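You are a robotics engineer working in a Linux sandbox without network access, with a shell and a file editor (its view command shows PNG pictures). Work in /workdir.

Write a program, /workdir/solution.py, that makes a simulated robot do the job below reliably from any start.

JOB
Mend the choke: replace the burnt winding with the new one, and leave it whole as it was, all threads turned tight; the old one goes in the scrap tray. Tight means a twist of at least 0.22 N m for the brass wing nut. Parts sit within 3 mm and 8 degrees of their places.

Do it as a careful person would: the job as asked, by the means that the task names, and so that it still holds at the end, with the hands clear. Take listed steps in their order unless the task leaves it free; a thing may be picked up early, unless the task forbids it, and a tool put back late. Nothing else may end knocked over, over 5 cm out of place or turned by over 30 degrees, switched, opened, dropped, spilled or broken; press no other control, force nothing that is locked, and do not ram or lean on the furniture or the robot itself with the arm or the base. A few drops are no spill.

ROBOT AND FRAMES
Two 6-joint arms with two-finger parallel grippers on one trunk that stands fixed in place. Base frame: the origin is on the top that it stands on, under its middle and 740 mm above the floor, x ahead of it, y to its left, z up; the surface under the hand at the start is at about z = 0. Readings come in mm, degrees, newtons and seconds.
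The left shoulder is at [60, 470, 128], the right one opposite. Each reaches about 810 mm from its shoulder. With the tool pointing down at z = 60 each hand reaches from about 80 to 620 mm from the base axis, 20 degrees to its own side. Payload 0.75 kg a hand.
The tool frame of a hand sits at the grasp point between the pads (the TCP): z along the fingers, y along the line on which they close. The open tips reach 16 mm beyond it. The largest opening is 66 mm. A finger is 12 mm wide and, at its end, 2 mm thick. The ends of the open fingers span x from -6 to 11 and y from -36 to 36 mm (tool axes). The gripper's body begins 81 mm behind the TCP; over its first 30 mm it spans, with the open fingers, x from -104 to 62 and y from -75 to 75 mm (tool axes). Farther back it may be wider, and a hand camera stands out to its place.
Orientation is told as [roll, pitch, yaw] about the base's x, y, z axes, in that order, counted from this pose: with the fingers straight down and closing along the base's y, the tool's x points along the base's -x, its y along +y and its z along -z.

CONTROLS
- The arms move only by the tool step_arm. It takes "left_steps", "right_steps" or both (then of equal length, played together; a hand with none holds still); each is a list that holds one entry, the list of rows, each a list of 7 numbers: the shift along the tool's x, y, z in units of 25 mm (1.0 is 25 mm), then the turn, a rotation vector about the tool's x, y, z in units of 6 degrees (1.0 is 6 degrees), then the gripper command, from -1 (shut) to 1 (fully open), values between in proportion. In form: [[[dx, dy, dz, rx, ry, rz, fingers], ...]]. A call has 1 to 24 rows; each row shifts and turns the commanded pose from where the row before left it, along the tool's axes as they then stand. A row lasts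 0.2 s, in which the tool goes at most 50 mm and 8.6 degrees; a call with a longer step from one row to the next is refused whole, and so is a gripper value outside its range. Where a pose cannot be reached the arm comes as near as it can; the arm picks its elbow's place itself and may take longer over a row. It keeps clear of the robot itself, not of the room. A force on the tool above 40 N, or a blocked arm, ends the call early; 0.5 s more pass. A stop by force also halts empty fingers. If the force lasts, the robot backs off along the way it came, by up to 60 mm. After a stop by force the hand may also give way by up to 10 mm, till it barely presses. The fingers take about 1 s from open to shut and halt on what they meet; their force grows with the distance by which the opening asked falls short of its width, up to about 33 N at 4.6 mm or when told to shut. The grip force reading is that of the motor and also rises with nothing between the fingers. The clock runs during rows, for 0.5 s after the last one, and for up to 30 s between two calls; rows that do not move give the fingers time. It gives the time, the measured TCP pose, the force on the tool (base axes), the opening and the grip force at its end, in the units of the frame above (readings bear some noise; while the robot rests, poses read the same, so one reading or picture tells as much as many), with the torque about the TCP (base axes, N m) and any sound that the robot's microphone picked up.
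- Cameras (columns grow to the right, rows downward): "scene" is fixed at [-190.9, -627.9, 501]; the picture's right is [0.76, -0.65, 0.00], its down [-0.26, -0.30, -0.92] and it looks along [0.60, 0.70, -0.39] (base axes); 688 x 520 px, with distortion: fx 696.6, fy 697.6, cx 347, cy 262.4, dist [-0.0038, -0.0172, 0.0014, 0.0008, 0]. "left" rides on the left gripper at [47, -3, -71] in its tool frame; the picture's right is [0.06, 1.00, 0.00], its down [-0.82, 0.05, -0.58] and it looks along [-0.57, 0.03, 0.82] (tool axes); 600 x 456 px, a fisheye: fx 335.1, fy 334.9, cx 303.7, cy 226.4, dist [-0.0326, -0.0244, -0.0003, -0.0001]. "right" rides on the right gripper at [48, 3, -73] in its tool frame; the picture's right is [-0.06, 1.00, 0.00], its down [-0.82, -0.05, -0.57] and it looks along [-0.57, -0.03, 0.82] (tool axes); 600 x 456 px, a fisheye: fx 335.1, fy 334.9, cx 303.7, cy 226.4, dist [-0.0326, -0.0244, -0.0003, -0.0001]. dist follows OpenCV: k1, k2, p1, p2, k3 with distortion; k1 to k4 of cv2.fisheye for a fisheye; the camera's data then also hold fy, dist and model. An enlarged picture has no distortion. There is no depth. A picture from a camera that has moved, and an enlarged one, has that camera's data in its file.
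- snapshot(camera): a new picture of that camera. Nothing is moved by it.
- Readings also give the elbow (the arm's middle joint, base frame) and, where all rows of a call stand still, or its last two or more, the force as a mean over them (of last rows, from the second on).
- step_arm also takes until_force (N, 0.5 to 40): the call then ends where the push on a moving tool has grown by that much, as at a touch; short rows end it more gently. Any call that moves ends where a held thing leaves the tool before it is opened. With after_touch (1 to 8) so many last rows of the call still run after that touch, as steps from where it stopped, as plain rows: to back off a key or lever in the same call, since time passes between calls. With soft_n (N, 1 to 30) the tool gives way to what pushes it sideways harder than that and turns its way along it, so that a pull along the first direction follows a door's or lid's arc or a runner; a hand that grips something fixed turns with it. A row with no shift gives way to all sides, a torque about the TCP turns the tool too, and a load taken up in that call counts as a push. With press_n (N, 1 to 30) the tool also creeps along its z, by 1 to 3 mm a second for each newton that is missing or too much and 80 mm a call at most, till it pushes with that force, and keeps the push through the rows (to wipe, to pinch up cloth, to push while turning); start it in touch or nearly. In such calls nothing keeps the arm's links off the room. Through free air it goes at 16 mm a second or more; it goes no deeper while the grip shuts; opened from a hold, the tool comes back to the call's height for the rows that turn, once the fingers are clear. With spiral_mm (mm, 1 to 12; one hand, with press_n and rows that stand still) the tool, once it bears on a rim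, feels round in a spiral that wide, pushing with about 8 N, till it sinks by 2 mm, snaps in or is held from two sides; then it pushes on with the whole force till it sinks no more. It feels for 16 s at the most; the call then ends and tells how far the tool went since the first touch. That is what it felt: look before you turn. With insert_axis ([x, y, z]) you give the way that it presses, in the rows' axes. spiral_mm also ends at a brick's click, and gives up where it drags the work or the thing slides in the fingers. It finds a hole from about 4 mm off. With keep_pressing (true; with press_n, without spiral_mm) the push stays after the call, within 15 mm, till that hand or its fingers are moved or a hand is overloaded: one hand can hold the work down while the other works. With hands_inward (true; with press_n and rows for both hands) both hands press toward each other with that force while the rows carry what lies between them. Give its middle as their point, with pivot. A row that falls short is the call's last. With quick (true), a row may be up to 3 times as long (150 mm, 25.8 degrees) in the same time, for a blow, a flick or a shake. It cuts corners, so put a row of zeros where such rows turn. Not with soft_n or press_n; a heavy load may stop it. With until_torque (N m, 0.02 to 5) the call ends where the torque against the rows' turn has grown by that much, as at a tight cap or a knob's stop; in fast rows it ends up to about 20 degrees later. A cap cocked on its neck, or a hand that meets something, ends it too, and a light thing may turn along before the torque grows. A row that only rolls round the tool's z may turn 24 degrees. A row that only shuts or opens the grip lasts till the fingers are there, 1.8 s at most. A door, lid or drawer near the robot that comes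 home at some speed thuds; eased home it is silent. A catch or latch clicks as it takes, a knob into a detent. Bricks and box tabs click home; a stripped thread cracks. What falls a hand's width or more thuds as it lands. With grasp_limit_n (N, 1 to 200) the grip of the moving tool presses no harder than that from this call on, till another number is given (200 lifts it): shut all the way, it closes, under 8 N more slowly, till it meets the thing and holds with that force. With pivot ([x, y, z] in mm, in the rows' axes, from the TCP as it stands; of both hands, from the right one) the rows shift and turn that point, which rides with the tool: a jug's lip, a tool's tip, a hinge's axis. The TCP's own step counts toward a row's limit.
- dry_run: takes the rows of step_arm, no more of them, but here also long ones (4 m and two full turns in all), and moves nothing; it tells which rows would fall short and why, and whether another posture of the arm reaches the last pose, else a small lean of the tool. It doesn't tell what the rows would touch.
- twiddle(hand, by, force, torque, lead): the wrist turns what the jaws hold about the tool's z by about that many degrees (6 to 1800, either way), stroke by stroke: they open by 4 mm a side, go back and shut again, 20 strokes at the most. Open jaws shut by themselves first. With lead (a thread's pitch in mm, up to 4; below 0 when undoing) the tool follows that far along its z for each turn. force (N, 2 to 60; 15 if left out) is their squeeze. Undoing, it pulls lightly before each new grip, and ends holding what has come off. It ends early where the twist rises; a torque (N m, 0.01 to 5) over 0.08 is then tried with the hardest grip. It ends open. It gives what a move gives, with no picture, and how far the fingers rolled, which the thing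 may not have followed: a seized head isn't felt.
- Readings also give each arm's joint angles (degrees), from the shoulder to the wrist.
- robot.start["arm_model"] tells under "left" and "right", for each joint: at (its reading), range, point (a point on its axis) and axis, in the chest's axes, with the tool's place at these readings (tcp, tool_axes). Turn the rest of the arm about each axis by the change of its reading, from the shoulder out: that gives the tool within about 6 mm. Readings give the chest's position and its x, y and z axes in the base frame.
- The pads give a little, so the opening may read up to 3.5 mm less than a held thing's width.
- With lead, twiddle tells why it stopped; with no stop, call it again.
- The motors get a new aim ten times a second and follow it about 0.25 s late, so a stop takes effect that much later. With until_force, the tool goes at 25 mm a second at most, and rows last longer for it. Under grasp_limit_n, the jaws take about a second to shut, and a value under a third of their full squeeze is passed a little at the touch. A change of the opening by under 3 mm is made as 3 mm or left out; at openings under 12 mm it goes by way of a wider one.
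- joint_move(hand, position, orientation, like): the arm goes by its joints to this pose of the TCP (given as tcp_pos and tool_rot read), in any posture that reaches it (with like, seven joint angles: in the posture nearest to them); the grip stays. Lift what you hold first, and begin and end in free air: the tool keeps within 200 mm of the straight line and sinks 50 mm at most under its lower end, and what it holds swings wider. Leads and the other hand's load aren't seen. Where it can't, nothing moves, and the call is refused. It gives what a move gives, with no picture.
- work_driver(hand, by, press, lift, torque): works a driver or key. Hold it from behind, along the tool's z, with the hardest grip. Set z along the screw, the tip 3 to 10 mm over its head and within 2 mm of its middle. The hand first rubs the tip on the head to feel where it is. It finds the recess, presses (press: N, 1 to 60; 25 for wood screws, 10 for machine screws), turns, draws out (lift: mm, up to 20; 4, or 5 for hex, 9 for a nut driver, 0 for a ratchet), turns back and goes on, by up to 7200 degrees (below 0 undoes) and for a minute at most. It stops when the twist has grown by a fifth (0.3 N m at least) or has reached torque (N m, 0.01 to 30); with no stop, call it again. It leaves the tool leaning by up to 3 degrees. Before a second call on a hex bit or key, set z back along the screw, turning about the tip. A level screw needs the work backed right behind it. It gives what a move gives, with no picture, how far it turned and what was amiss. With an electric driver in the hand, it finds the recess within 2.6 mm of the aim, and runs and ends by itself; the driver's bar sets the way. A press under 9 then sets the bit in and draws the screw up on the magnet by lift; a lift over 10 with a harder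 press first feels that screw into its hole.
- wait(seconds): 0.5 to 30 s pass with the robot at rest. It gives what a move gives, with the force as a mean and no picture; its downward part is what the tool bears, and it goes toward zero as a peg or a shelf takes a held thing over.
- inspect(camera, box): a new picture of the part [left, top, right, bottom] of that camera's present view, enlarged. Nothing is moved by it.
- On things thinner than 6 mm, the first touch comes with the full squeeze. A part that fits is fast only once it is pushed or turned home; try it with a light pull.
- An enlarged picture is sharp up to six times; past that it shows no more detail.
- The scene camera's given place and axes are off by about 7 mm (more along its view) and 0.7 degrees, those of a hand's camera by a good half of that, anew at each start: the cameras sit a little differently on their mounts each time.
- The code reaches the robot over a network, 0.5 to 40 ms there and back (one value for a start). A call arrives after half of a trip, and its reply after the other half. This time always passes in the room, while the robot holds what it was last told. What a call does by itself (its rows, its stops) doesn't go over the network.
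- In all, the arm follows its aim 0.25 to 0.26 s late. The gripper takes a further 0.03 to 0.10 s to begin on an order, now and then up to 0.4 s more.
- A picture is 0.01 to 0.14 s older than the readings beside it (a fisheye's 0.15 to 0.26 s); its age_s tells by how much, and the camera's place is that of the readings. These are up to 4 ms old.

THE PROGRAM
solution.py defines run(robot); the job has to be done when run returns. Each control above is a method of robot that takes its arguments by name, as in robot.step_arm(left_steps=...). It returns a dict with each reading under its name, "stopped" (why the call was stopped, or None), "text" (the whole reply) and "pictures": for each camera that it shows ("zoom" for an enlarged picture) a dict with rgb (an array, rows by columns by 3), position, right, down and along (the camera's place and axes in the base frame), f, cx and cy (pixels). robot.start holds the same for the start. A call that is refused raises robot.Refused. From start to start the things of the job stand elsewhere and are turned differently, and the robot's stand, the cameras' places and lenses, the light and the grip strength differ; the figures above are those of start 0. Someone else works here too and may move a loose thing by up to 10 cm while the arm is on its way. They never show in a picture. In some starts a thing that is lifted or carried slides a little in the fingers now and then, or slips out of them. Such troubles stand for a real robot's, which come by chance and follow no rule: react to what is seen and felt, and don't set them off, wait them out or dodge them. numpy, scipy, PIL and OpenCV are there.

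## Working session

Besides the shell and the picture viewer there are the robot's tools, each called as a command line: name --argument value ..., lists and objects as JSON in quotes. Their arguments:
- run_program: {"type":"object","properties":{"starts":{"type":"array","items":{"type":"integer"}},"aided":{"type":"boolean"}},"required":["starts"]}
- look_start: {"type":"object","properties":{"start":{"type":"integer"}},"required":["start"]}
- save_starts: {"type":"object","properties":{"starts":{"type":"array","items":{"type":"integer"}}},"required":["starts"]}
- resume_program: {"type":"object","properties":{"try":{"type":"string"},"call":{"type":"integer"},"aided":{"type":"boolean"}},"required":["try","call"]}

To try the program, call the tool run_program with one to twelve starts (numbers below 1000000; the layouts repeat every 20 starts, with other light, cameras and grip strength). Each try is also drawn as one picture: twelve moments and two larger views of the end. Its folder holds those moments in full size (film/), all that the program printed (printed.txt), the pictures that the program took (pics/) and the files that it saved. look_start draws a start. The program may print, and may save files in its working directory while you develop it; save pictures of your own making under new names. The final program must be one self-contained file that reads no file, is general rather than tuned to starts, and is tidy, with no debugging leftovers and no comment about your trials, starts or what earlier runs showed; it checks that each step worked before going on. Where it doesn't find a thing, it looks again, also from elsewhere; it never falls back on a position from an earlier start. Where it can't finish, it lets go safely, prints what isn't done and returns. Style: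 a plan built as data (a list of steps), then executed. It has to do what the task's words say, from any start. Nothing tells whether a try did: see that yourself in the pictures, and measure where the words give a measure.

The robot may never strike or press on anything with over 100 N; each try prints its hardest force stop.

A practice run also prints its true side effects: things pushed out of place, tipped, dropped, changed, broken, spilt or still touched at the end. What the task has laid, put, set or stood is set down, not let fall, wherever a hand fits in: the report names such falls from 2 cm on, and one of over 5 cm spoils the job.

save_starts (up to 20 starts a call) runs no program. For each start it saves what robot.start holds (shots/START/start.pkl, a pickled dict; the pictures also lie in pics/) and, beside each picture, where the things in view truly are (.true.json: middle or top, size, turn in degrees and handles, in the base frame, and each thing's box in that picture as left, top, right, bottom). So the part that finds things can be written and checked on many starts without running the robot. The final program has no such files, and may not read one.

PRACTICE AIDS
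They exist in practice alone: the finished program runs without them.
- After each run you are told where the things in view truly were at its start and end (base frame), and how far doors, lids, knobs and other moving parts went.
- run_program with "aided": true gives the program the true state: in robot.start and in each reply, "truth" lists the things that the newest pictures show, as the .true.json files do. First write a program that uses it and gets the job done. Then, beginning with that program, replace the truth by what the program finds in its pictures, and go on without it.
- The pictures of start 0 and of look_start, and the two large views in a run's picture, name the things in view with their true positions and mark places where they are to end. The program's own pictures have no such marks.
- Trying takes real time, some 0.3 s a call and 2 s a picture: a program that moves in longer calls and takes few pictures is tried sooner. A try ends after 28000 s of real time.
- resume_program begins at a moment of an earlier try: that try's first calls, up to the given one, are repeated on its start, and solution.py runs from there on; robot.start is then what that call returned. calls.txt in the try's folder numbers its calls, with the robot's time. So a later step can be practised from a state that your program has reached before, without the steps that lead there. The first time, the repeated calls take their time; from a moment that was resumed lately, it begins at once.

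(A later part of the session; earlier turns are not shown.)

View /tmp/m.png

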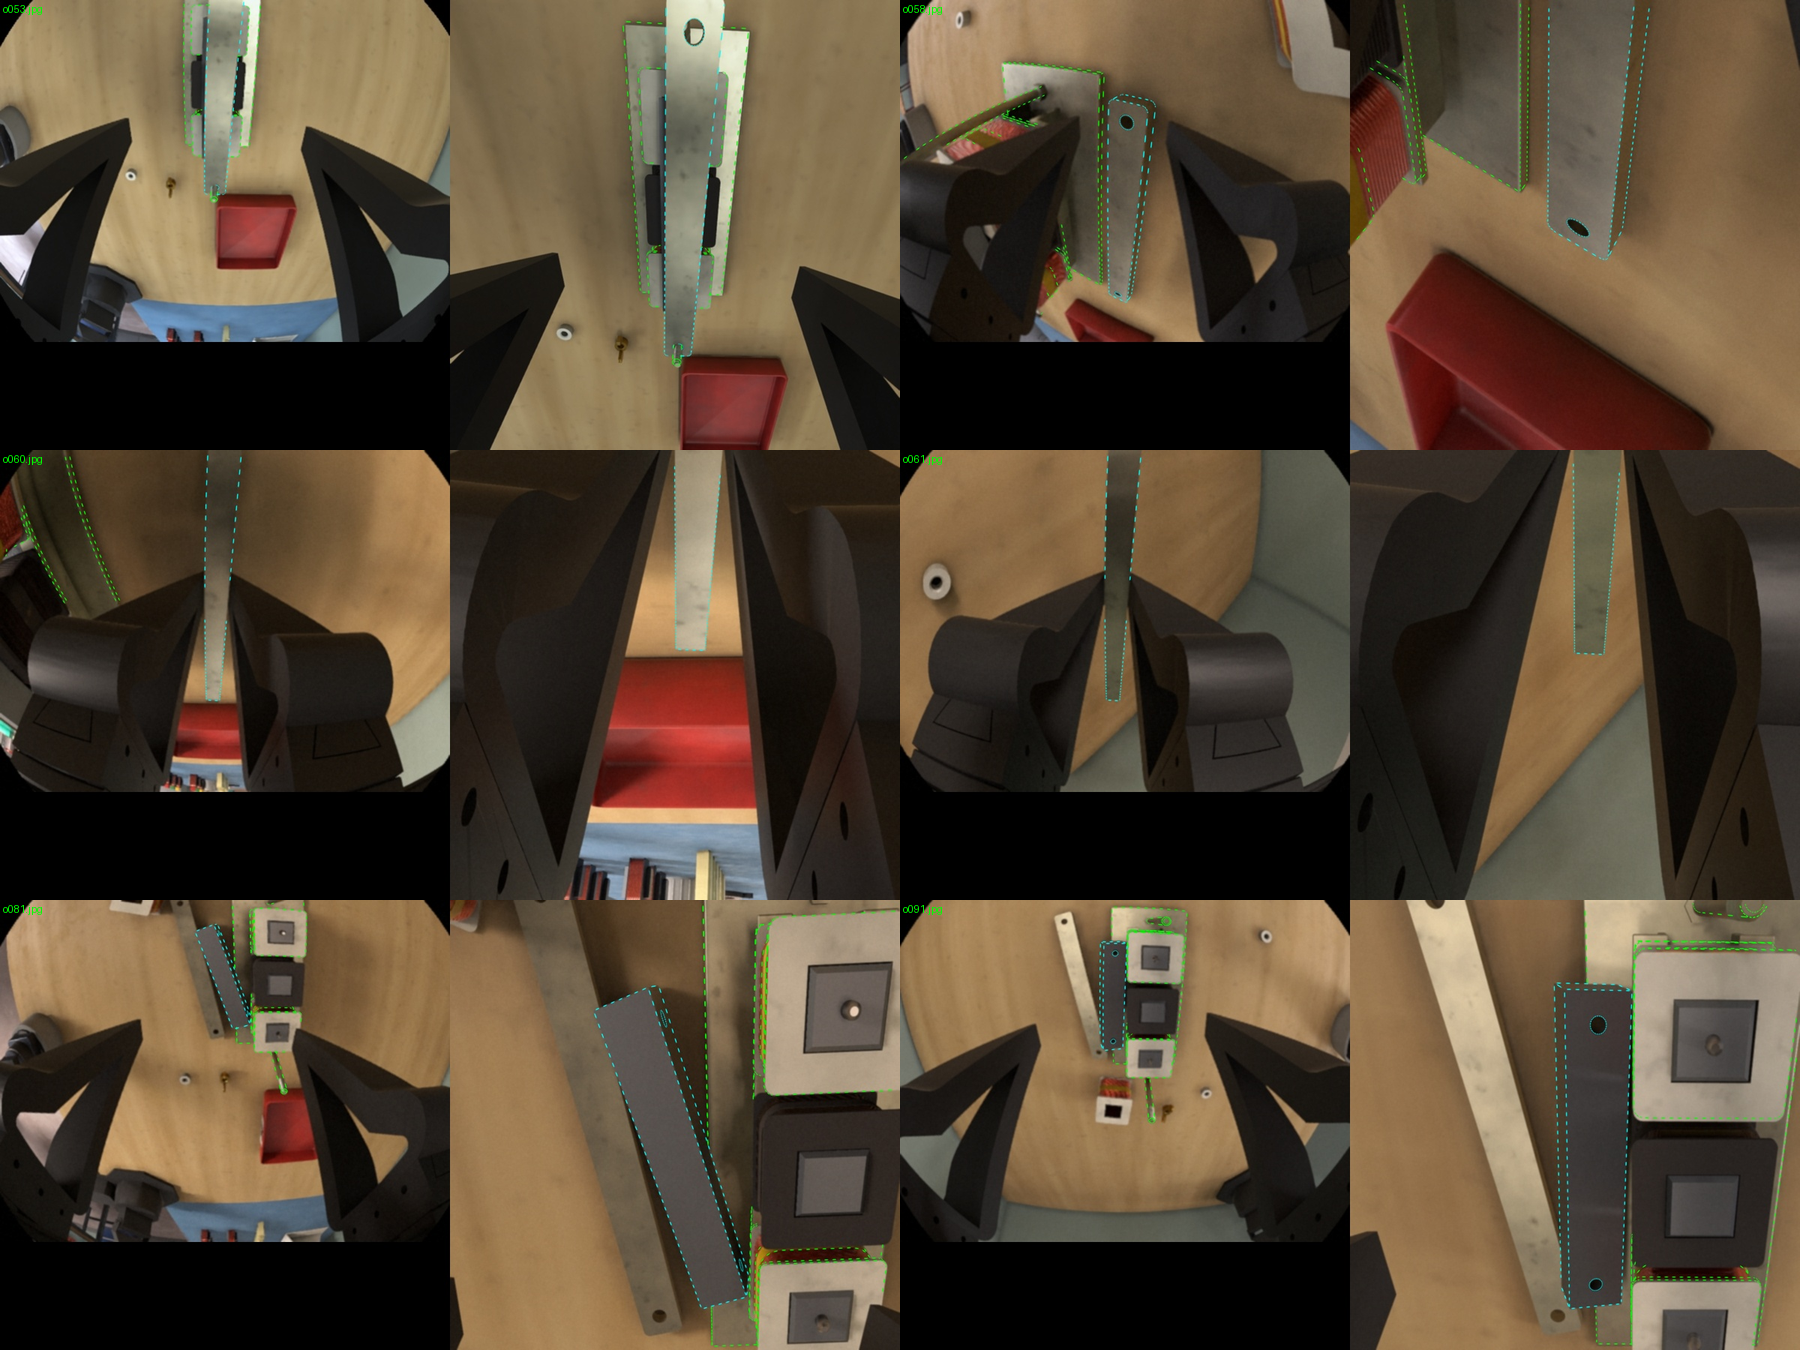

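```bash
cd /workdir; wc -l src/*.py; cat build.sh
```

```text
  176 src/a_geometry.py
   78 src/b_shapes.py
  364 src/c_vision.py
  269 src/d_arm.py
  151 src/e_plan.py
  693 src/f_job.py
 1731 total
#!/bin/bash
# ./build.sh -> final solution.py (notes stripped); ./build.sh dev [tail...] -> with logging hooks
cd /workdir; cat src/*.py > lib.py
if [ -n "$1" ]; then shift; cat lib.py dev/hooks.py "$@" > solution.py; else grep -v '^ *note(' lib.py > solution.py; fi
python3 -m py_compile solution.py
```

```bash
cd /workdir; cat src/a_geometry.py src/b_shapes.py
```

```text
"""Mend the choke: take it apart, swap the burnt winding for the new one, put it together again.

The arms' readings are some degrees off, so every step is guided by the hand cameras: wire models of the
choke and its parts are fitted to the edges in the pictures.  Lengths are in mm, angles in degrees, and a
pose is a 4 x 4 matrix.  A part's origin is the middle of its underside, with x along the choke.
"""
import math
from functools import lru_cache
from itertools import cycle, islice, product

import cv2
import numpy as np
from scipy.spatial import ConvexHull
from scipy.spatial.transform import Rotation


class Failed(Exception):
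    """A step cannot be finished."""


    """Something is not as it was thought to be: the robot looks round and begins the step anew."""


# ---------------------------------------------------------------- poses

DOWN = np.diag([-1.0, 1.0, -1.0])       # the tool's axes with the fingers straight down
norm = np.linalg.norm


def turn(vector):
    return Rotation.from_rotvec(vector, degrees=True).as_matrix()


def pose(p=(0, 0, 0), R=None, yaw=0.0):
    T = np.eye(4)
    T[:3, :3] = turn([0, 0, yaw]) if R is None else R
    T[:3, 3] = p
    return T


def rigid(T):
    return pose(T[:3, 3], Rotation.from_matrix(T[:3, :3]).as_matrix())


def inv(T):
    return pose(-T[:3, :3].T @ T[:3, 3], T[:3, :3].T)


def apply(T, P):
    return P @ T[:3, :3].T + T[:3, 3]


def twist(d):
    return pose(d[:3], turn(d[3:]))


def rotation_vector(R):
    return Rotation.from_matrix(R).as_rotvec(degrees=True)


def gap(A, B):
    """The shift and the turn from pose B to pose A."""
    return np.r_[A[:3, 3] - B[:3, 3], rotation_vector(A[:3, :3] @ B[:3, :3].T)]


def raised(T, dz):
    return pose([0, 0, dz]) @ T


def flat(T):
    return pose([T[0, 3], T[1, 3], 0], yaw=yaw_of(T))


def yaw_of(T):
    return math.degrees(math.atan2(T[1, 0], T[0, 0]))


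def tilt_of(T):
    return math.degrees(math.acos(np.clip(T[2, 2], -1, 1)))


def lever(r):
    """Carries a small shift and turn from one point to another that lies r from it."""
    S = np.eye(6)
    S[:3, 3:] = np.radians(np.cross(np.eye(3), r).T)
    return S


def spread(*sigma):
    return np.diag(np.square(np.array(sigma, float)))


# ---------------------------------------------------------------- wire models

WOOD, PALE, RED, BRASS, DARK, HIDDEN = 1, 2, 4, 8, 16, 32       # the tones of a picture, one bit each


def rectangle(a, b, r=0.0, at=(0, 0)):
    corners = [(1, 1), (-1, 1), (-1, -1), (1, -1)]
    return np.array([(sx * (a / 2 - r) + r * math.cos(t), sy * (b / 2 - r) + r * math.sin(t))
                     for k, (sx, sy) in enumerate(corners)
                     for t in np.radians(np.linspace(0, 90, 5 if r else 1) + 90 * k)]) + at


def circle(r, at=(0, 0)):
    t = np.radians(np.arange(0, 360, 15))
    return 1.004 * r * np.c_[np.cos(t), np.sin(t)] + at


def level(outline, z):
    return np.c_[outline, np.full(len(outline), z)]


def rim(outline, z, up=1, weight=1.0):
    """Edges drawn on a level face.  An edge is: two ends, two face normals, sharpness, weight."""
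    A = level(outline, z)
    return np.c_[A, np.roll(A, 1, 0), np.tile([0, 0, up, 0, 0, up, 1, weight], (len(A), 1))]


class Solid:
    """The convex hull of some points; with weight 0 it only hides what lies behind it."""

    def __init__(self, points, weight=1.0, tone=PALE, samples=120):
        points = np.asarray(points, float)
        hull = ConvexHull(points)
        faces = hull.equations
        self.planes = np.unique(faces.round(5), axis=0)
        edges = []
        for i, neighbours in enumerate(hull.neighbors):
            for k, j in enumerate(neighbours):
                bend = faces[i, :3] @ faces[j, :3]
                if j > i and bend < 0.99999:
                    a, b = np.delete(hull.simplices[i], k)
                    edges.append(np.r_[points[a], points[b], faces[i, :3], faces[j, :3], bend < 0.8, weight])
        self.edges = np.array(edges)
        triangles = points[hull.simplices]
        area = norm(np.cross(triangles[:, 1] - triangles[:, 0], triangles[:, 2] - triangles[:, 0]), axis=1)
        rng = np.random.default_rng(0)
        k = rng.choice(len(area), samples, p=area / area.sum())
        self.skin = np.einsum('nk,nkd->nd', rng.dirichlet([1, 1, 1], len(k)), triangles[k])
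        self.corners = points[hull.vertices]
        self.weight, self.tone = weight, tone


def prism(outline, z0, z1, weight=1.0, tone=PALE, top=None, samples=120):
    return Solid(np.vstack([level(outline, z0), level(outline if top is None else top, z1)]), weight, tone, samples)


class Shape:
    """Convex solids and drawn edges that make up one rigid thing."""

    def __init__(self, solids, rims=()):
        self.solids = solids
        edges = np.vstack([s.edges for s in solids] + list(rims))
        self.edges = edges[edges[:, 13] > 0]
        self.planes = np.vstack([s.planes for s in solids])
        self.first = np.cumsum([0] + [len(s.planes) for s in solids])[:-1]
        self.points = np.vstack([np.vstack([s.corners, s.skin]) for s in solids])
        self.tones = np.concatenate([np.full(len(s.corners) + len(s.skin), s.tone) for s in solids])
        low, high = self.points.min(0), self.points.max(0)
        self.middle, self.radius = (low + high) / 2, norm(high - low) / 2

    def bottom(self, T):
        return (self.points @ T[2, :3]).min() + T[2, 3]

    def hides(self, eye, P, grow=0.0):
        """Which of the points P cannot be seen from the eye."""
        d0 = self.planes[:, :3] @ eye + self.planes[:, 3] - grow
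        d1 = P @ self.planes[:, :3].T + self.planes[:, 3] - grow
        t = d0 / (d0 - d1 + 1e-12)
        enter = np.where(d0 > 0, np.where(d1 < 0, t, 9.0), 0.0)
        leave = np.where((d0 <= 0) & (d1 > 0), t, 1.0)
        return (np.maximum.reduceat(enter, self.first, 1) < np.minimum.reduceat(leave, self.first, 1)).any(1)


STUD_X, STUD_TOP, LEG_X, LEG_TOP, PIN_TOP = 86.0, 127.0, 52.0, 74.0, 82.0
WINDING_Z, BAR_Z, BUSH_Z, NUT_Z, THREAD_Z = 26.0, 96.0, 105.0, 114.0, 120.3


def winding_solids(flange_tone, wire_tone, x=0.0, z=0.0):
    flange, at = rectangle(46, 48, 3, (x, 0)), (x, 0)
    return [prism(flange, z, z + 2.3, 1, flange_tone), prism(flange, z + 43.7, z + 46, 1, flange_tone),
            prism(rectangle(43, 45, 8, at), z + 2, z + 44, 0, wire_tone),
            prism(rectangle(43.9, 45.9, 8.4, at), z + 16.5, z + 29.6, 1, wire_tone)]


def winding_shape(flange_tone, wire_tone):
    hole = rectangle(23, 24.8)
    return Shape(winding_solids(flange_tone, wire_tone), [rim(hole, 46), rim(hole, 0, -1)])


def core_shape():
    solids = [prism(rectangle(203.4, 83), 0, 3.8), prism(rectangle(150, 47.2), 23.8, 26),
              prism(rectangle(150, 30), 3, 24, 0, PALE | DARK), prism(rectangle(22, 24), 26, LEG_TOP - 2, 0, PALE | DARK)]
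    for side in (-1, 1):
        stud, leg = (side * STUD_X, 0), (side * LEG_X, 0)
        solids += winding_solids(PALE, RED | BRASS, side * LEG_X, WINDING_Z)
        solids += [prism(circle(2.5, leg), LEG_TOP - 2, PIN_TOP, 0), prism(circle(2.9, stud), 3, STUD_TOP - 1.5),
                   prism(circle(2.9, stud), STUD_TOP - 1.5, STUD_TOP, top=circle(2, stud))]
    return Shape(solids)


def nut_shape():
    wing = [(6.8, 2.9), (12.6, 4.9), (16.7, 10.9), (16.7, 16.5), (14.5, 19.4), (10, 18.4), (4.9, 8.4)]
    wings = [Solid([(side * x, y, z) for x, z in wing for y in (-1.5, 1.5)], 1, BRASS) for side in (-1, 1)]
    return Shape([prism(circle(6.95), 0, 9, 1, BRASS)] + wings, [rim(circle(4), 9)])


def drilled(solid, radius, x, height):
    return Shape([solid], [rim(circle(radius, (side * x, 0)), z, up) for side in (-1, 1) for z, up in ((height, 1), (0, -1))])


def tray_shape():
    walls = [prism(rectangle(170, 3, at=(0, side * 58.5)), 0, 32, 0, RED | DARK) for side in (-1, 1)]
    walls += [prism(rectangle(3, 120, at=(side * 83.5, 0)), 0, 32, 0, RED | DARK) for side in (-1, 1)]
    return Shape([prism(rectangle(164, 114, 8), 0, 4, 0, RED)] + walls,
                 [rim(rectangle(170, 120, 9.5), 32), rim(rectangle(165.6, 115.6, 7.3), 32, 1, 0.5)])


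CORE = core_shape()
NUT = nut_shape()
BUSH = Shape([prism(circle(8), 0, 9)])
BAR = drilled(prism(rectangle(192, 20, 3), 0, 9), 3.65, STUD_X, 9)
YOKE = drilled(prism(rectangle(126, 24), 0, 22, 1, PALE | DARK), 2.95, LEG_X, 22)
NEW_WINDING = winding_shape(PALE, RED | BRASS)
BURNT_WINDING = winding_shape(DARK, DARK)
TRAY = tray_shape()


@lru_cache(None)
def gripper_shape(opening):
    """The fingers and the body in the tool's frame; the fingers' outline makes its edges."""
    solids, outline = [], []
    for side in (-1, 1):
        def at(x, y, z):
            return [x, side * (y + opening / 2), z]
        near, far, back = at(8.4, -0.1, 16), at(-1.65, -0.1, 16), at(8.4, 1.5, 16)
        shoulder, heel = at(17, 20.6, -27), at(-23.6, 6.1, -45)
        solids.append(Solid([near, far, back, at(-1.65, 1.5, 16), at(17, 4.3, -27), shoulder, heel,
                             at(-23.6, 25, -45), at(-26, 7, -56), at(19, 30, -56), at(19, 7, -56)], 0))
        knuckle = [(17, -30), (22, -35), (24.5, -41), (24, -48), (21, -80), (-21, -80), (-21, -50)]
        solids.append(Solid([at(x, y, z) for x, z in knuckle for y in (5.2, 29)], 0))
        outline += [a + b + [1, 0, -1, 1, 0, -1, 1, 1]
                    for a, b in ((near, far), (near, back), (back, shoulder), (far, heel))]
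    solids.append(prism(rectangle(55, 150, at=(-5, 0)), -110, -81, 0, samples=400))
    return Shape(solids, [np.array(outline, float)])


HOUSING = Shape([prism(rectangle(166, 70, at=(-21, 0)), -120, -81, 0, samples=600),
                 prism(rectangle(44, 44, at=(52, 0)), -100, -62, 0),
                 prism(rectangle(70, 80), -225, -120, 0, samples=400)])
```

```bash
cd /workdir; cat src/c_vision.py
```

```text
# ---------------------------------------------------------------- pictures

class View:
    """One picture with its lens."""

    def __init__(self, picture):
        self.f = np.array([picture['f'], picture.get('fy', picture['f'])])
        self.c = np.array([picture['cx'], picture['cy']])
        self.bend = picture['dist'] if picture.get('model') == 'fisheye' else None
        axes = np.c_[picture['right'], picture['down'], picture['along']]
        self.told = rigid(pose(picture['position'], axes))
        self.image = cv2.GaussianBlur(picture['rgb'].astype(np.float32), (0, 0), 0.7)
        self.size = np.array(self.image.shape[1::-1])
        self.maps = None

    def stretch(self, angle):
        k, a = self.bend, angle * angle
        return 1 + a * (k[0] + a * (k[1] + a * (k[2] + a * k[3])))

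    def project(self, P):
        if self.bend is None:
            return P[..., :2] / np.maximum(P[..., 2:], 1.0) * self.f + self.c
        r = np.hypot(P[..., 0], P[..., 1]) + 1e-9
        angle = np.minimum(np.arctan2(r, P[..., 2]), 1.3)
        return P[..., :2] * (angle * self.stretch(angle) / r)[..., None] * self.f + self.c

    def inside(self, U):
        ok = ((U > 4) & (U < self.size - 5)).all(-1)
        return ok if self.bend is None else ok & (norm((U - self.c) / self.f, axis=-1) < 0.93)

    def sample(self, U):
        return cv2.remap(self.image, U.astype(np.float32), None, cv2.INTER_LINEAR, borderMode=cv2.BORDER_REPLICATE)

    def tones(self):
        """Sorts the pixels by how their colour differs from the table's."""
        L = np.log(cv2.GaussianBlur(self.image, (0, 0), 1.0) + 6)
        colour = np.dstack([L[..., 0] - L[..., 1], L[..., 1] - L[..., 2], L.mean(2)])
        warm = (colour[..., 0] > 0.1) & (colour[..., 0] < 0.45) & (colour[..., 1] > 0.15) & (colour[..., 2] > 3.9)
        red, yellow, light = (colour - (np.median(colour[warm], 0) if warm.any() else 0)).transpose(2, 0, 1)
        return np.select([light < -1.05, red > 0.27, yellow > 0.17, (red < -0.075) | (yellow < -0.15)],
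                         [DARK, RED, BRASS, PALE], WOOD).astype(np.uint8)

    def edge_maps(self):
        """How strong the edges of each of eight directions are near each pixel, from coarse to fine."""
        if self.maps is None:
            image = cv2.GaussianBlur(self.image, (0, 0), 1.0)
            grey = image.mean(2, keepdims=True)
            image = np.concatenate([grey, 1.4 * (image - grey)], 2)
            gx, gy = cv2.Sobel(image, cv2.CV_32F, 1, 0) / 8, cv2.Sobel(image, cv2.CV_32F, 0, 1) / 8
            xx, xy, yy = (gx * gx).sum(2), (gx * gy).sum(2), (gy * gy).sum(2)
            power, angle = (xx + yy) / (grey[..., 0] + 40) ** 2, np.arctan2(2 * xy, xx - yy)
            layers = [power / (power + FAINT ** 2) * np.maximum(0, np.cos(angle - k * math.pi / 4)) ** 2
                      for k in range(8)]
            self.maps = [np.stack([cv2.GaussianBlur(cv2.dilate(m, np.ones((r, r))), (0, 0), r / 2) for m in layers])
                         for r in (9, 5, 3)]
        return self.maps

    def edges_across(self, U, along, reach):
        """The edges met on a line across each piece: the line's direction, their offsets and strengths."""
        across = np.c_[-along[:, 1], along[:, 0]] / (norm(along, axis=1)[:, None] + 1e-9)
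        steps = np.arange(-reach - 2, reach + 3.0)
        grid = (U[:, None, None] + along[:, None, None] * np.linspace(-0.8, 0.8, 5)[:, None, None]
                + across[:, None, None] * steps[:, None])
        profile = self.sample(grid.reshape(len(U), -1, 2)).reshape(len(U), 5, -1, 3).mean(1)
        slope = (profile[:, 2:] - profile[:, :-2]) / 2
        grey = slope.mean(2, keepdims=True)
        g = np.sqrt(grey[..., 0] ** 2 + 2 * ((slope - grey) ** 2).sum(2))
        a, b, c = g[:, :-2], g[:, 1:-1], g[:, 2:]
        power = (b / (profile[:, 2:-2].mean(2) + 40)) ** 2
        strength = np.where((b >= a) & (b > c), power / (power + FAINT ** 2), 0)
        return across, steps[2:-2] + (strength > 0) * 0.5 * (a - c) / np.minimum(a - 2 * b + c, -1e-6), strength


FAINT = 0.03        # the relative contrast of an edge that counts half


class Fit:
    """Where a shape was seen: its pose, the offset from the guess, the share of its edges that were
    found, the amount of edge in view and the information matrix of the offset."""

    def __init__(self, T, offset, score=0.0, amount=0.0, information=np.zeros((6, 6))):
        self.T, self.offset, self.score, self.amount, self.information = rigid(T), offset, score, amount, information


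class Sight:
    """Pictures from one place of a camera, the wide one first.  `blinds` lists what may hide a shape,
    as (shape, pose, margin)."""

    def __init__(self, view, camera):
        self.views, self.camera, self.shows_choke = [view], camera, False

    def pixels(self, view, P):
        return view.project(apply(inv(self.camera), P))

    def visible(self, shape, T, P, blinds):
        eye = apply(inv(T), self.camera[:3, 3])
        P = P + (eye - P) * (0.8 / norm(eye - P, axis=1))[:, None]
        ok = ~shape.hides(eye, P, -0.05)
        for other, at, margin in blinds:
            M = inv(at) @ T
            ok[ok] = ~other.hides(apply(M, eye), apply(M, P[ok]), margin)
        return ok

    def pieces(self, view, shape, T, blinds, length=10.0):
        """The visible edges cut into pieces of so many pixels: their middles, half lengths and weights."""
        eye, E = apply(inv(T), self.camera[:3, 3]), shape.edges
        one, two = [((eye - E[:, :3]) * E[:, k:k + 3]).sum(1) > 0 for k in (6, 9)]
        E = E[(one != two) | (one & (E[:, 12] > 0))]
        A, run = E[:, :3], E[:, 3:6] - E[:, :3]
        ray = A + run / 2 - eye
        seen = norm(np.cross(run, ray), axis=1) / (ray * ray).sum(1) * view.f[0]
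        count = np.clip(np.round(seen / length), 1, 120).astype(int)
        i = np.repeat(np.arange(len(E)), count)
        k = np.arange(len(i)) - np.repeat(np.cumsum(count) - count, count)
        H = run[i] / count[i, None] / 2
        P, W = A[i] + H * (2 * k[:, None] + 1), E[i, 13] * np.minimum(1, (seen / count)[i] / length)
        ok = view.inside(self.pixels(view, apply(T, P))) & (W > 0.03)
        ok[ok] = self.visible(shape, T, P[ok], blinds)
        return P[ok], H[ok], W[ok]

    def search(self, view, shape, guess, pivot, doubt, blinds, seed=0):
        """The likely offset (about the pivot, of covariance `doubt`) at which most edges agree."""
        P, H, W = self.pieces(view, shape, guess, blinds, 12.0)
        if len(P) < 4:
            return np.zeros(6)
        rng = np.random.default_rng(seed)
        if len(P) > 200:
            k = rng.choice(len(P), 200, replace=False, p=W / W.sum())
            P, H, W = P[k], H[k], np.ones(200)
        direction = direction_of(self.pixels(view, apply(guess, P + H)) - self.pixels(view, apply(guess, P)))
        Q, M, root = apply(inv(pivot) @ guess, P), inv(self.camera) @ pivot, np.linalg.cholesky(doubt)
        Z = np.vstack([np.zeros(6), rng.normal(size=(2500, 6)) * 1.2])
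        for scale, step in ((0, 0.3), (0, 0.15), (1, 0.1), (1, 0.05), (2, 0.03), (2, 0)):
            D = Z @ root.T
            U = view.project(Q @ (M[:3, :3] @ turn(D[:, 3:])).transpose(0, 2, 1) + apply(M, D[:, :3])[:, None])
            U = U.round().astype(int).clip(0, view.size - 1)
            score = view.edge_maps()[scale][direction, U[..., 1], U[..., 0]] @ W / W.sum() - 0.004 * (Z * Z).sum(1)
            best = Z[np.argsort(-score)[:30]]
            Z = np.vstack([best, np.repeat(best, 20, 0) + rng.normal(size=(600, 6)) * step])
        return root @ best[0]

    def refine(self, views, shape, guess, pivot, doubt, blinds, offset=np.zeros(6), widths=(4, 2.5, 1.5, 1)):
        """Draws the shape's edges onto the pictures' edges, looking ever nearer to them."""
        M, prior = inv(pivot) @ guess, np.linalg.inv(doubt)
        for width in widths:
            T, found = pivot @ twist(offset) @ M, []
            nudged = [pivot @ twist(offset + e) @ M for e in np.eye(6) * 0.01]
            for view in views:
                P, H, W = self.pieces(view, shape, T, blinds)
                if len(P) > 2:
                    U = self.pixels(view, apply(T, P))
                    along = self.pixels(view, apply(T, P + H)) - U
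                    across, at, strength = view.edges_across(U, along, int(2.5 * width + 2))
                    J = [((self.pixels(view, apply(N, P)) - U) * across).sum(1) / 0.01 for N in nudged]
                    found.append((np.array(J).T, at, strength, W))
            if not found:
                return Fit(guess, np.zeros(6))
            J, at, strength, W = map(np.concatenate, zip(*found))
            step = np.zeros(6)
            for _ in range(5):
                belief = strength * np.exp(-0.5 * ((at - (J @ step)[:, None]) / width) ** 2)
                total = belief.sum(1)
                weighted = J.T * (W * total / (total + 0.15) / width ** 2)
                information = weighted @ J
                step = np.linalg.solve(information + prior,
                                       weighted @ ((belief * at).sum(1) / (total + 1e-9)) - prior @ offset)
            offset = offset + step
        score = W @ (strength * np.exp(-0.5 * ((at - (J @ step)[:, None]) / 1.3) ** 2)).max(1) / W.sum()
        return Fit(pivot @ twist(offset) @ M, offset, score, W.sum(), information)

    def fit(self, shape, guess, pivot, doubt, blinds=(), searches=1):
        """The best of the fits that start from the guess itself and from some searches round it."""
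        fits = []
        for k in range(searches + 1):
            start = self.search(self.views[0], shape, guess, pivot, doubt, blinds, k) if k else np.zeros(6)
            fit = self.refine(self.views[:1], shape, guess, pivot, doubt, blinds, start)
            if len(self.views) > 1:
                fit = self.refine(self.views, shape, guess, pivot, doubt, blinds, fit.offset, (4, 2.5, 1.5, 1.2))
            fits.append(fit)
        return max(fits, key=lambda f: f.score - 0.002 * f.offset @ np.linalg.solve(doubt, f.offset))

    def tones_at(self, tones, P):
        U = self.pixels(self.views[0], P)
        V = U.round().astype(int).clip(0, self.views[0].size - 1)
        return np.where(self.views[0].inside(U), tones[V[..., 1], V[..., 0]], HIDDEN)

    def unexplained(self, blinds):
        """The picture's tones, with all that is known blotted out."""
        view = self.views[0]
        tones = view.tones()
        for shape, T, _ in blinds:
            for solid in shape.solids:
                U = self.pixels(view, apply(T, np.vstack([solid.corners, solid.skin])))
                outline = cv2.convexHull(U.astype(np.int32))
                cv2.fillConvexPoly(tones, outline, HIDDEN)
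                cv2.polylines(tones, [outline], True, HIDDEN, 5)
        return tones

    def hunt(self, shape, rests, tones, count=4):
        """Likely poses, judged by the tones, of a shape that lies anywhere on the table in one of the rests."""
        step = min(8, shape.radius / 4)
        places = table_grid(np.arange(110, 620, step), np.arange(-440, 441, step))
        places = places[self.tones_at(tones, places + [0, 0, shape.middle[2]]) & np.bitwise_or.reduce(shape.tones) > 0]
        near, found = table_grid(*[np.linspace(-1.6, 1.6, 31) * (shape.radius + 8)] * 2), []
        for rest in rests if len(places) else ():
            eye = apply(inv(rest), self.camera[:3, 3] - np.median(places, 0))
            front = np.flatnonzero(self.visible(shape, pose(np.median(places, 0)) @ rest, shape.points, ()))
            front = front[::len(front) // 80 + 1]
            ring = near[shape.hides(eye, apply(inv(rest), near), 12) & ~shape.hides(eye, apply(inv(rest), near), 3)]
            seen = self.tones_at(tones, places[:, None] + apply(rest, shape.points[front]))
            around = self.tones_at(tones, places[:, None] + ring[::len(ring) // 50 + 1])
            score = ((seen & shape.tones[front] > 0) * 1.0 - (seen == WOOD)).mean(1) + 0.5 * (around == WOOD).mean(1)
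            found += [(score[k], pose(places[k]) @ rest) for k in np.argsort(-score)[:60] if score[k] > 0.45]
        best = []
        for _, T in sorted(found, key=lambda f: -f[0]):
            if len(best) < count and all(norm(gap(T, B)[:3]) > shape.radius / 2 or norm(gap(T, B)[3:]) > 20 for B in best):
                best.append(T)
        return best

    def find(self, shape, rests, blinds, height=2.0, tilt=0.7):
        """The pose of a shape that lies anywhere in view, or None; so unsure are its height and tilt."""
        tones, fits = self.unexplained(blinds), []
        for T in self.hunt(shape, rests, tones):
            reach = min(10, shape.radius / 3)
            for scale in (1, 0.7, 0.4):
                doubt = spread(reach, reach, height, tilt, tilt, 0.01 if shape is BUSH else 9) * scale ** 2
                fit = self.fit(shape, T, pose(apply(T, shape.middle)), doubt, blinds, 2)
                T = fit.T
            front = self.visible(shape, T, shape.points, ())
            seen = self.tones_at(tones, apply(T, shape.points[front]))
            in_view, right = (seen != HIDDEN).mean(), (seen & shape.tones[front] > 0).mean()
            note('    candidate', fit.score, fit.amount, in_view, right / (in_view + 1e-6), T[:3, 3], yaw_of(T))
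            if fit.score > 0.6 and in_view > (0.4 if fit.amount > 150 else 0.6) and right > 0.55 * in_view:
                fits.append(fit)
                if fit.score > 0.68 and fit.amount > 150:
                    break
        return max(fits, key=lambda f: f.score).T if fits else None


class Evidence:
    """What a picture says for or against points and edges that would belong to none of the known things."""

    def __init__(self, sight, blinds):
        self.view, self.back = sight.views[0], inv(sight.camera)
        self.eye, self.tones = sight.camera[:3, 3], self.view.tones()
        self.known = sight.unexplained(blinds) == HIDDEN
        self.depth = np.full(self.known.shape, np.inf, np.float32)
        depth, strange = self.depth.copy(), np.ones((8, *self.known.shape), np.float32)
        for shape, T, _ in blinds[1:]:
            _, pixel, seen = self.pixels(apply(T, shape.points))
            np.minimum.at(depth, pixel, np.where(seen, norm(apply(T, shape.points) - self.eye, axis=1) + 20, np.inf))
            P, H, _ = sight.pieces(self.view, shape, T, [blind for blind in blinds if blind[1] is not T])
            A, B = [sight.pixels(self.view, apply(T, ends)) for ends in (P - H, P + H)]
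            for a, b, k in zip(A.round().astype(int), B.round().astype(int), direction_of(B - A)):
                for layer in (k - 1, k, k + 1):
                    cv2.line(strange[layer % 8], a, b, 0.35, 7)
        self.depth[self.known] = cv2.erode(depth, np.ones((11, 11)))[self.known]
        self.depth[sight.unexplained(blinds[:1]) == HIDDEN] = 0
        self.edges = [(edges * strange - 0.25).astype(np.float16) for edges in self.view.edge_maps()]
        self.view.maps = None

    def pixels(self, P):
        """Where the points fall in the picture, their pixels, and whether they can be seen."""
        Q = apply(self.back, P)
        U = self.view.project(Q)
        pixel = tuple(np.moveaxis(U.round().astype(int).clip(0, self.view.size - 1), -1, 0)[::-1])
        return U, pixel, self.view.inside(U) & (norm(Q, axis=-1) < self.depth[pixel])

    def by_tones(self, P, tones):
        _, pixel, seen = self.pixels(P)
        return (seen * np.where(self.tones[pixel] & tones > 0, 1 - 0.7 * self.known[pixel], -1)).mean(1)

    def by_edges(self, A, B, normals, scale):
        (U, pixel, seen), V = self.pixels(A), self.view.project(apply(self.back, B))
        front = np.logical_or(*[((self.eye - A) * normal).sum(2) > 0 for normal in normals])
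        return (self.edges[scale][(direction_of(V - U), *pixel)] * seen * front).sum(1, float) / (front.sum(1) + 1)


class Rummage:
    """The search for a shape that lies anyhow: on its side, leaning, or on other things.  Random poses are
    laid on the ground, and those that agree best with all the evidence are bred.  Poses are kept as arrays:
    R of the shape's axes and p of its middle."""

    def __init__(self, evidence, shape, ground):
        self.evidence, self.shape, self.ground = evidence, shape, ground
        self.rng = np.random.default_rng(len(evidence))
        skin = np.vstack([np.c_[solid.skin - shape.middle, np.full(len(solid.skin), solid.tone)] for solid in shape.solids])
        skin = self.rng.choice(skin, 40, replace=False)
        self.skin, self.tone = skin[:, :3], skin[:, 3].astype(int)
        E = shape.edges[shape.edges[:, 12] > 0]
        length = np.r_[0, np.cumsum(norm(E[:, 3:6] - E[:, :3], axis=1))]
        k, share = np.divmod(np.interp((np.arange(90) + 0.5) / 90 * length[-1], length, np.arange(len(length))), 1)
        E = E[k.astype(int)]
        run, self.normals = E[:, 3:6] - E[:, :3], (E[:, 6:9], E[:, 9:12])
        self.edge, self.run = E[:, :3] + run * share[:, None] - shape.middle, run / norm(run, axis=1)[:, None]

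    def scatter(self, last, n=10000):
        """Poses on the ground, most of them near the last one, and their scores."""
        rng = self.rng
        p = np.where(rng.random((n, 1)) < 0.6, apply(last, self.shape.middle) + rng.normal(size=(n, 3)) * [50, 50, 0],
                     rng.uniform([110, -440, 0], [660, 440, 0], (n, 3)))
        yaw = np.where(rng.random(n) < 0.4, yaw_of(last) + 12 * rng.normal(size=n), rng.uniform(0, 360, n))
        tilt = rng.normal(size=(n, 2)) * rng.choice([0, 8, 30], (n, 2)) + rng.choice([0, 0, 90], (n, 1)) * [1, 0]
        R = Rotation.from_euler('xyz', np.c_[tilt, yaw], degrees=True).as_matrix()
        p[:, 2] += self.ground.lack(placed(R, p, self.skin), 0)
        return R, p, sum(e.by_tones(placed(R, p, self.skin[:12]), self.tone[:12]) for e in self.evidence)

    def score(self, R, p, scale):
        P, A, B = [placed(R, p, points) for points in (self.skin, self.edge, self.edge + self.run)]
        normals, sunk = [placed(R, 0 * p, normal) for normal in self.normals], self.ground.lack(P, 0)
        return (sum(e.by_edges(A, B, normals, scale) + 0.3 * e.by_tones(P, self.tone) for e in self.evidence)
                - 0.02 * (sunk - 3).clip(0) + 0.005 * sunk.clip(None, 0))

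    def breed(self, R, p, score, keep, step, scale):
        """Variations on the best poses, each of another kind, and their scores."""
        order, size = np.argsort(-score)[:30000], np.ptp(self.shape.points, axis=0)
        kind = np.c_[p[order] / (8 + size[0] / 16), 5 * R[order, :, 0] * np.sign(R[order, :1, 0]), 2 * abs(R[order, 2, 2])]
        best = order[np.sort(np.unique(kind.round(), axis=0, return_index=True)[1])[:keep]]
        parents = np.tile(best, max(2, 3000 // keep))
        D = self.rng.normal(size=(len(parents), 6)) * self.rng.uniform(0, step, (len(parents), 1))
        D[:len(best)] = 0
        p = p[parents] + np.einsum('nij,nj->ni', R[parents], D[:, :3] * (2 + size / 20))
        R = R[parents] @ turn(np.degrees(D[:, 3:] * 5 / [size[1], size[0], size[0]]))
        return R, p, self.score(R, p, scale)

    def poses(self, last, count=4):
        R, p, score = map(np.concatenate, zip(*[self.scatter(last) for _ in range(24)]))
        for stage in [(4000, 2, 0), (1000, 2, 0)] + [(250, 1.5, 0)] * 4 + [(100, 0.8, 1)] * 4 + [(50, 0.4, 2)] * 3:
            R, p, score = self.breed(R, p, score, *stage)
        best = []
        for i in np.argsort(-score):
            if len(best) < count and all(norm(p[i] - p[k]) > self.shape.radius / 4
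                                         or abs(R[i].T @ R[k]).diagonal().min() < 0.96 for k in best):
                best.append(i)
        note('  rummage', score[best], p[best].round())
        return [pose(p[i], R[i]) @ pose(-self.shape.middle) for i in best]


def polish(looks, shape, T):
    """Fits a shape to one (sight, blinds) after another; gives the mean score and the pose."""
    for scale in (1, 0.25):
        fits = []
        for sight, blinds in looks:
            doubt = spread(3, 3, 3, 6, 4, 0.01 if shape is BUSH else 4) * scale
            fits.append(sight.fit(shape, T, T @ pose(shape.middle), doubt, blinds, int(scale)))
            if fits[-1].score > 0.45 and fits[-1].amount > 20:
                T = fits[-1].T
    return sum(fit.score * fit.amount for fit in fits) / (sum(fit.amount for fit in fits) + 10), T


def placed(R, p, P):
    return P @ R.transpose(0, 2, 1) + p[:, None]


def direction_of(along):
    """Which of the eight edge maps belongs to an edge that runs this way in the picture."""
    return np.round(np.arctan2(along[..., 0], -along[..., 1]) / np.pi * 8).astype(int) % 8


def table_grid(xs, ys):
    x, y = np.meshgrid(xs, ys)
    return np.c_[x.ravel(), y.ravel(), np.zeros(x.size)]
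```

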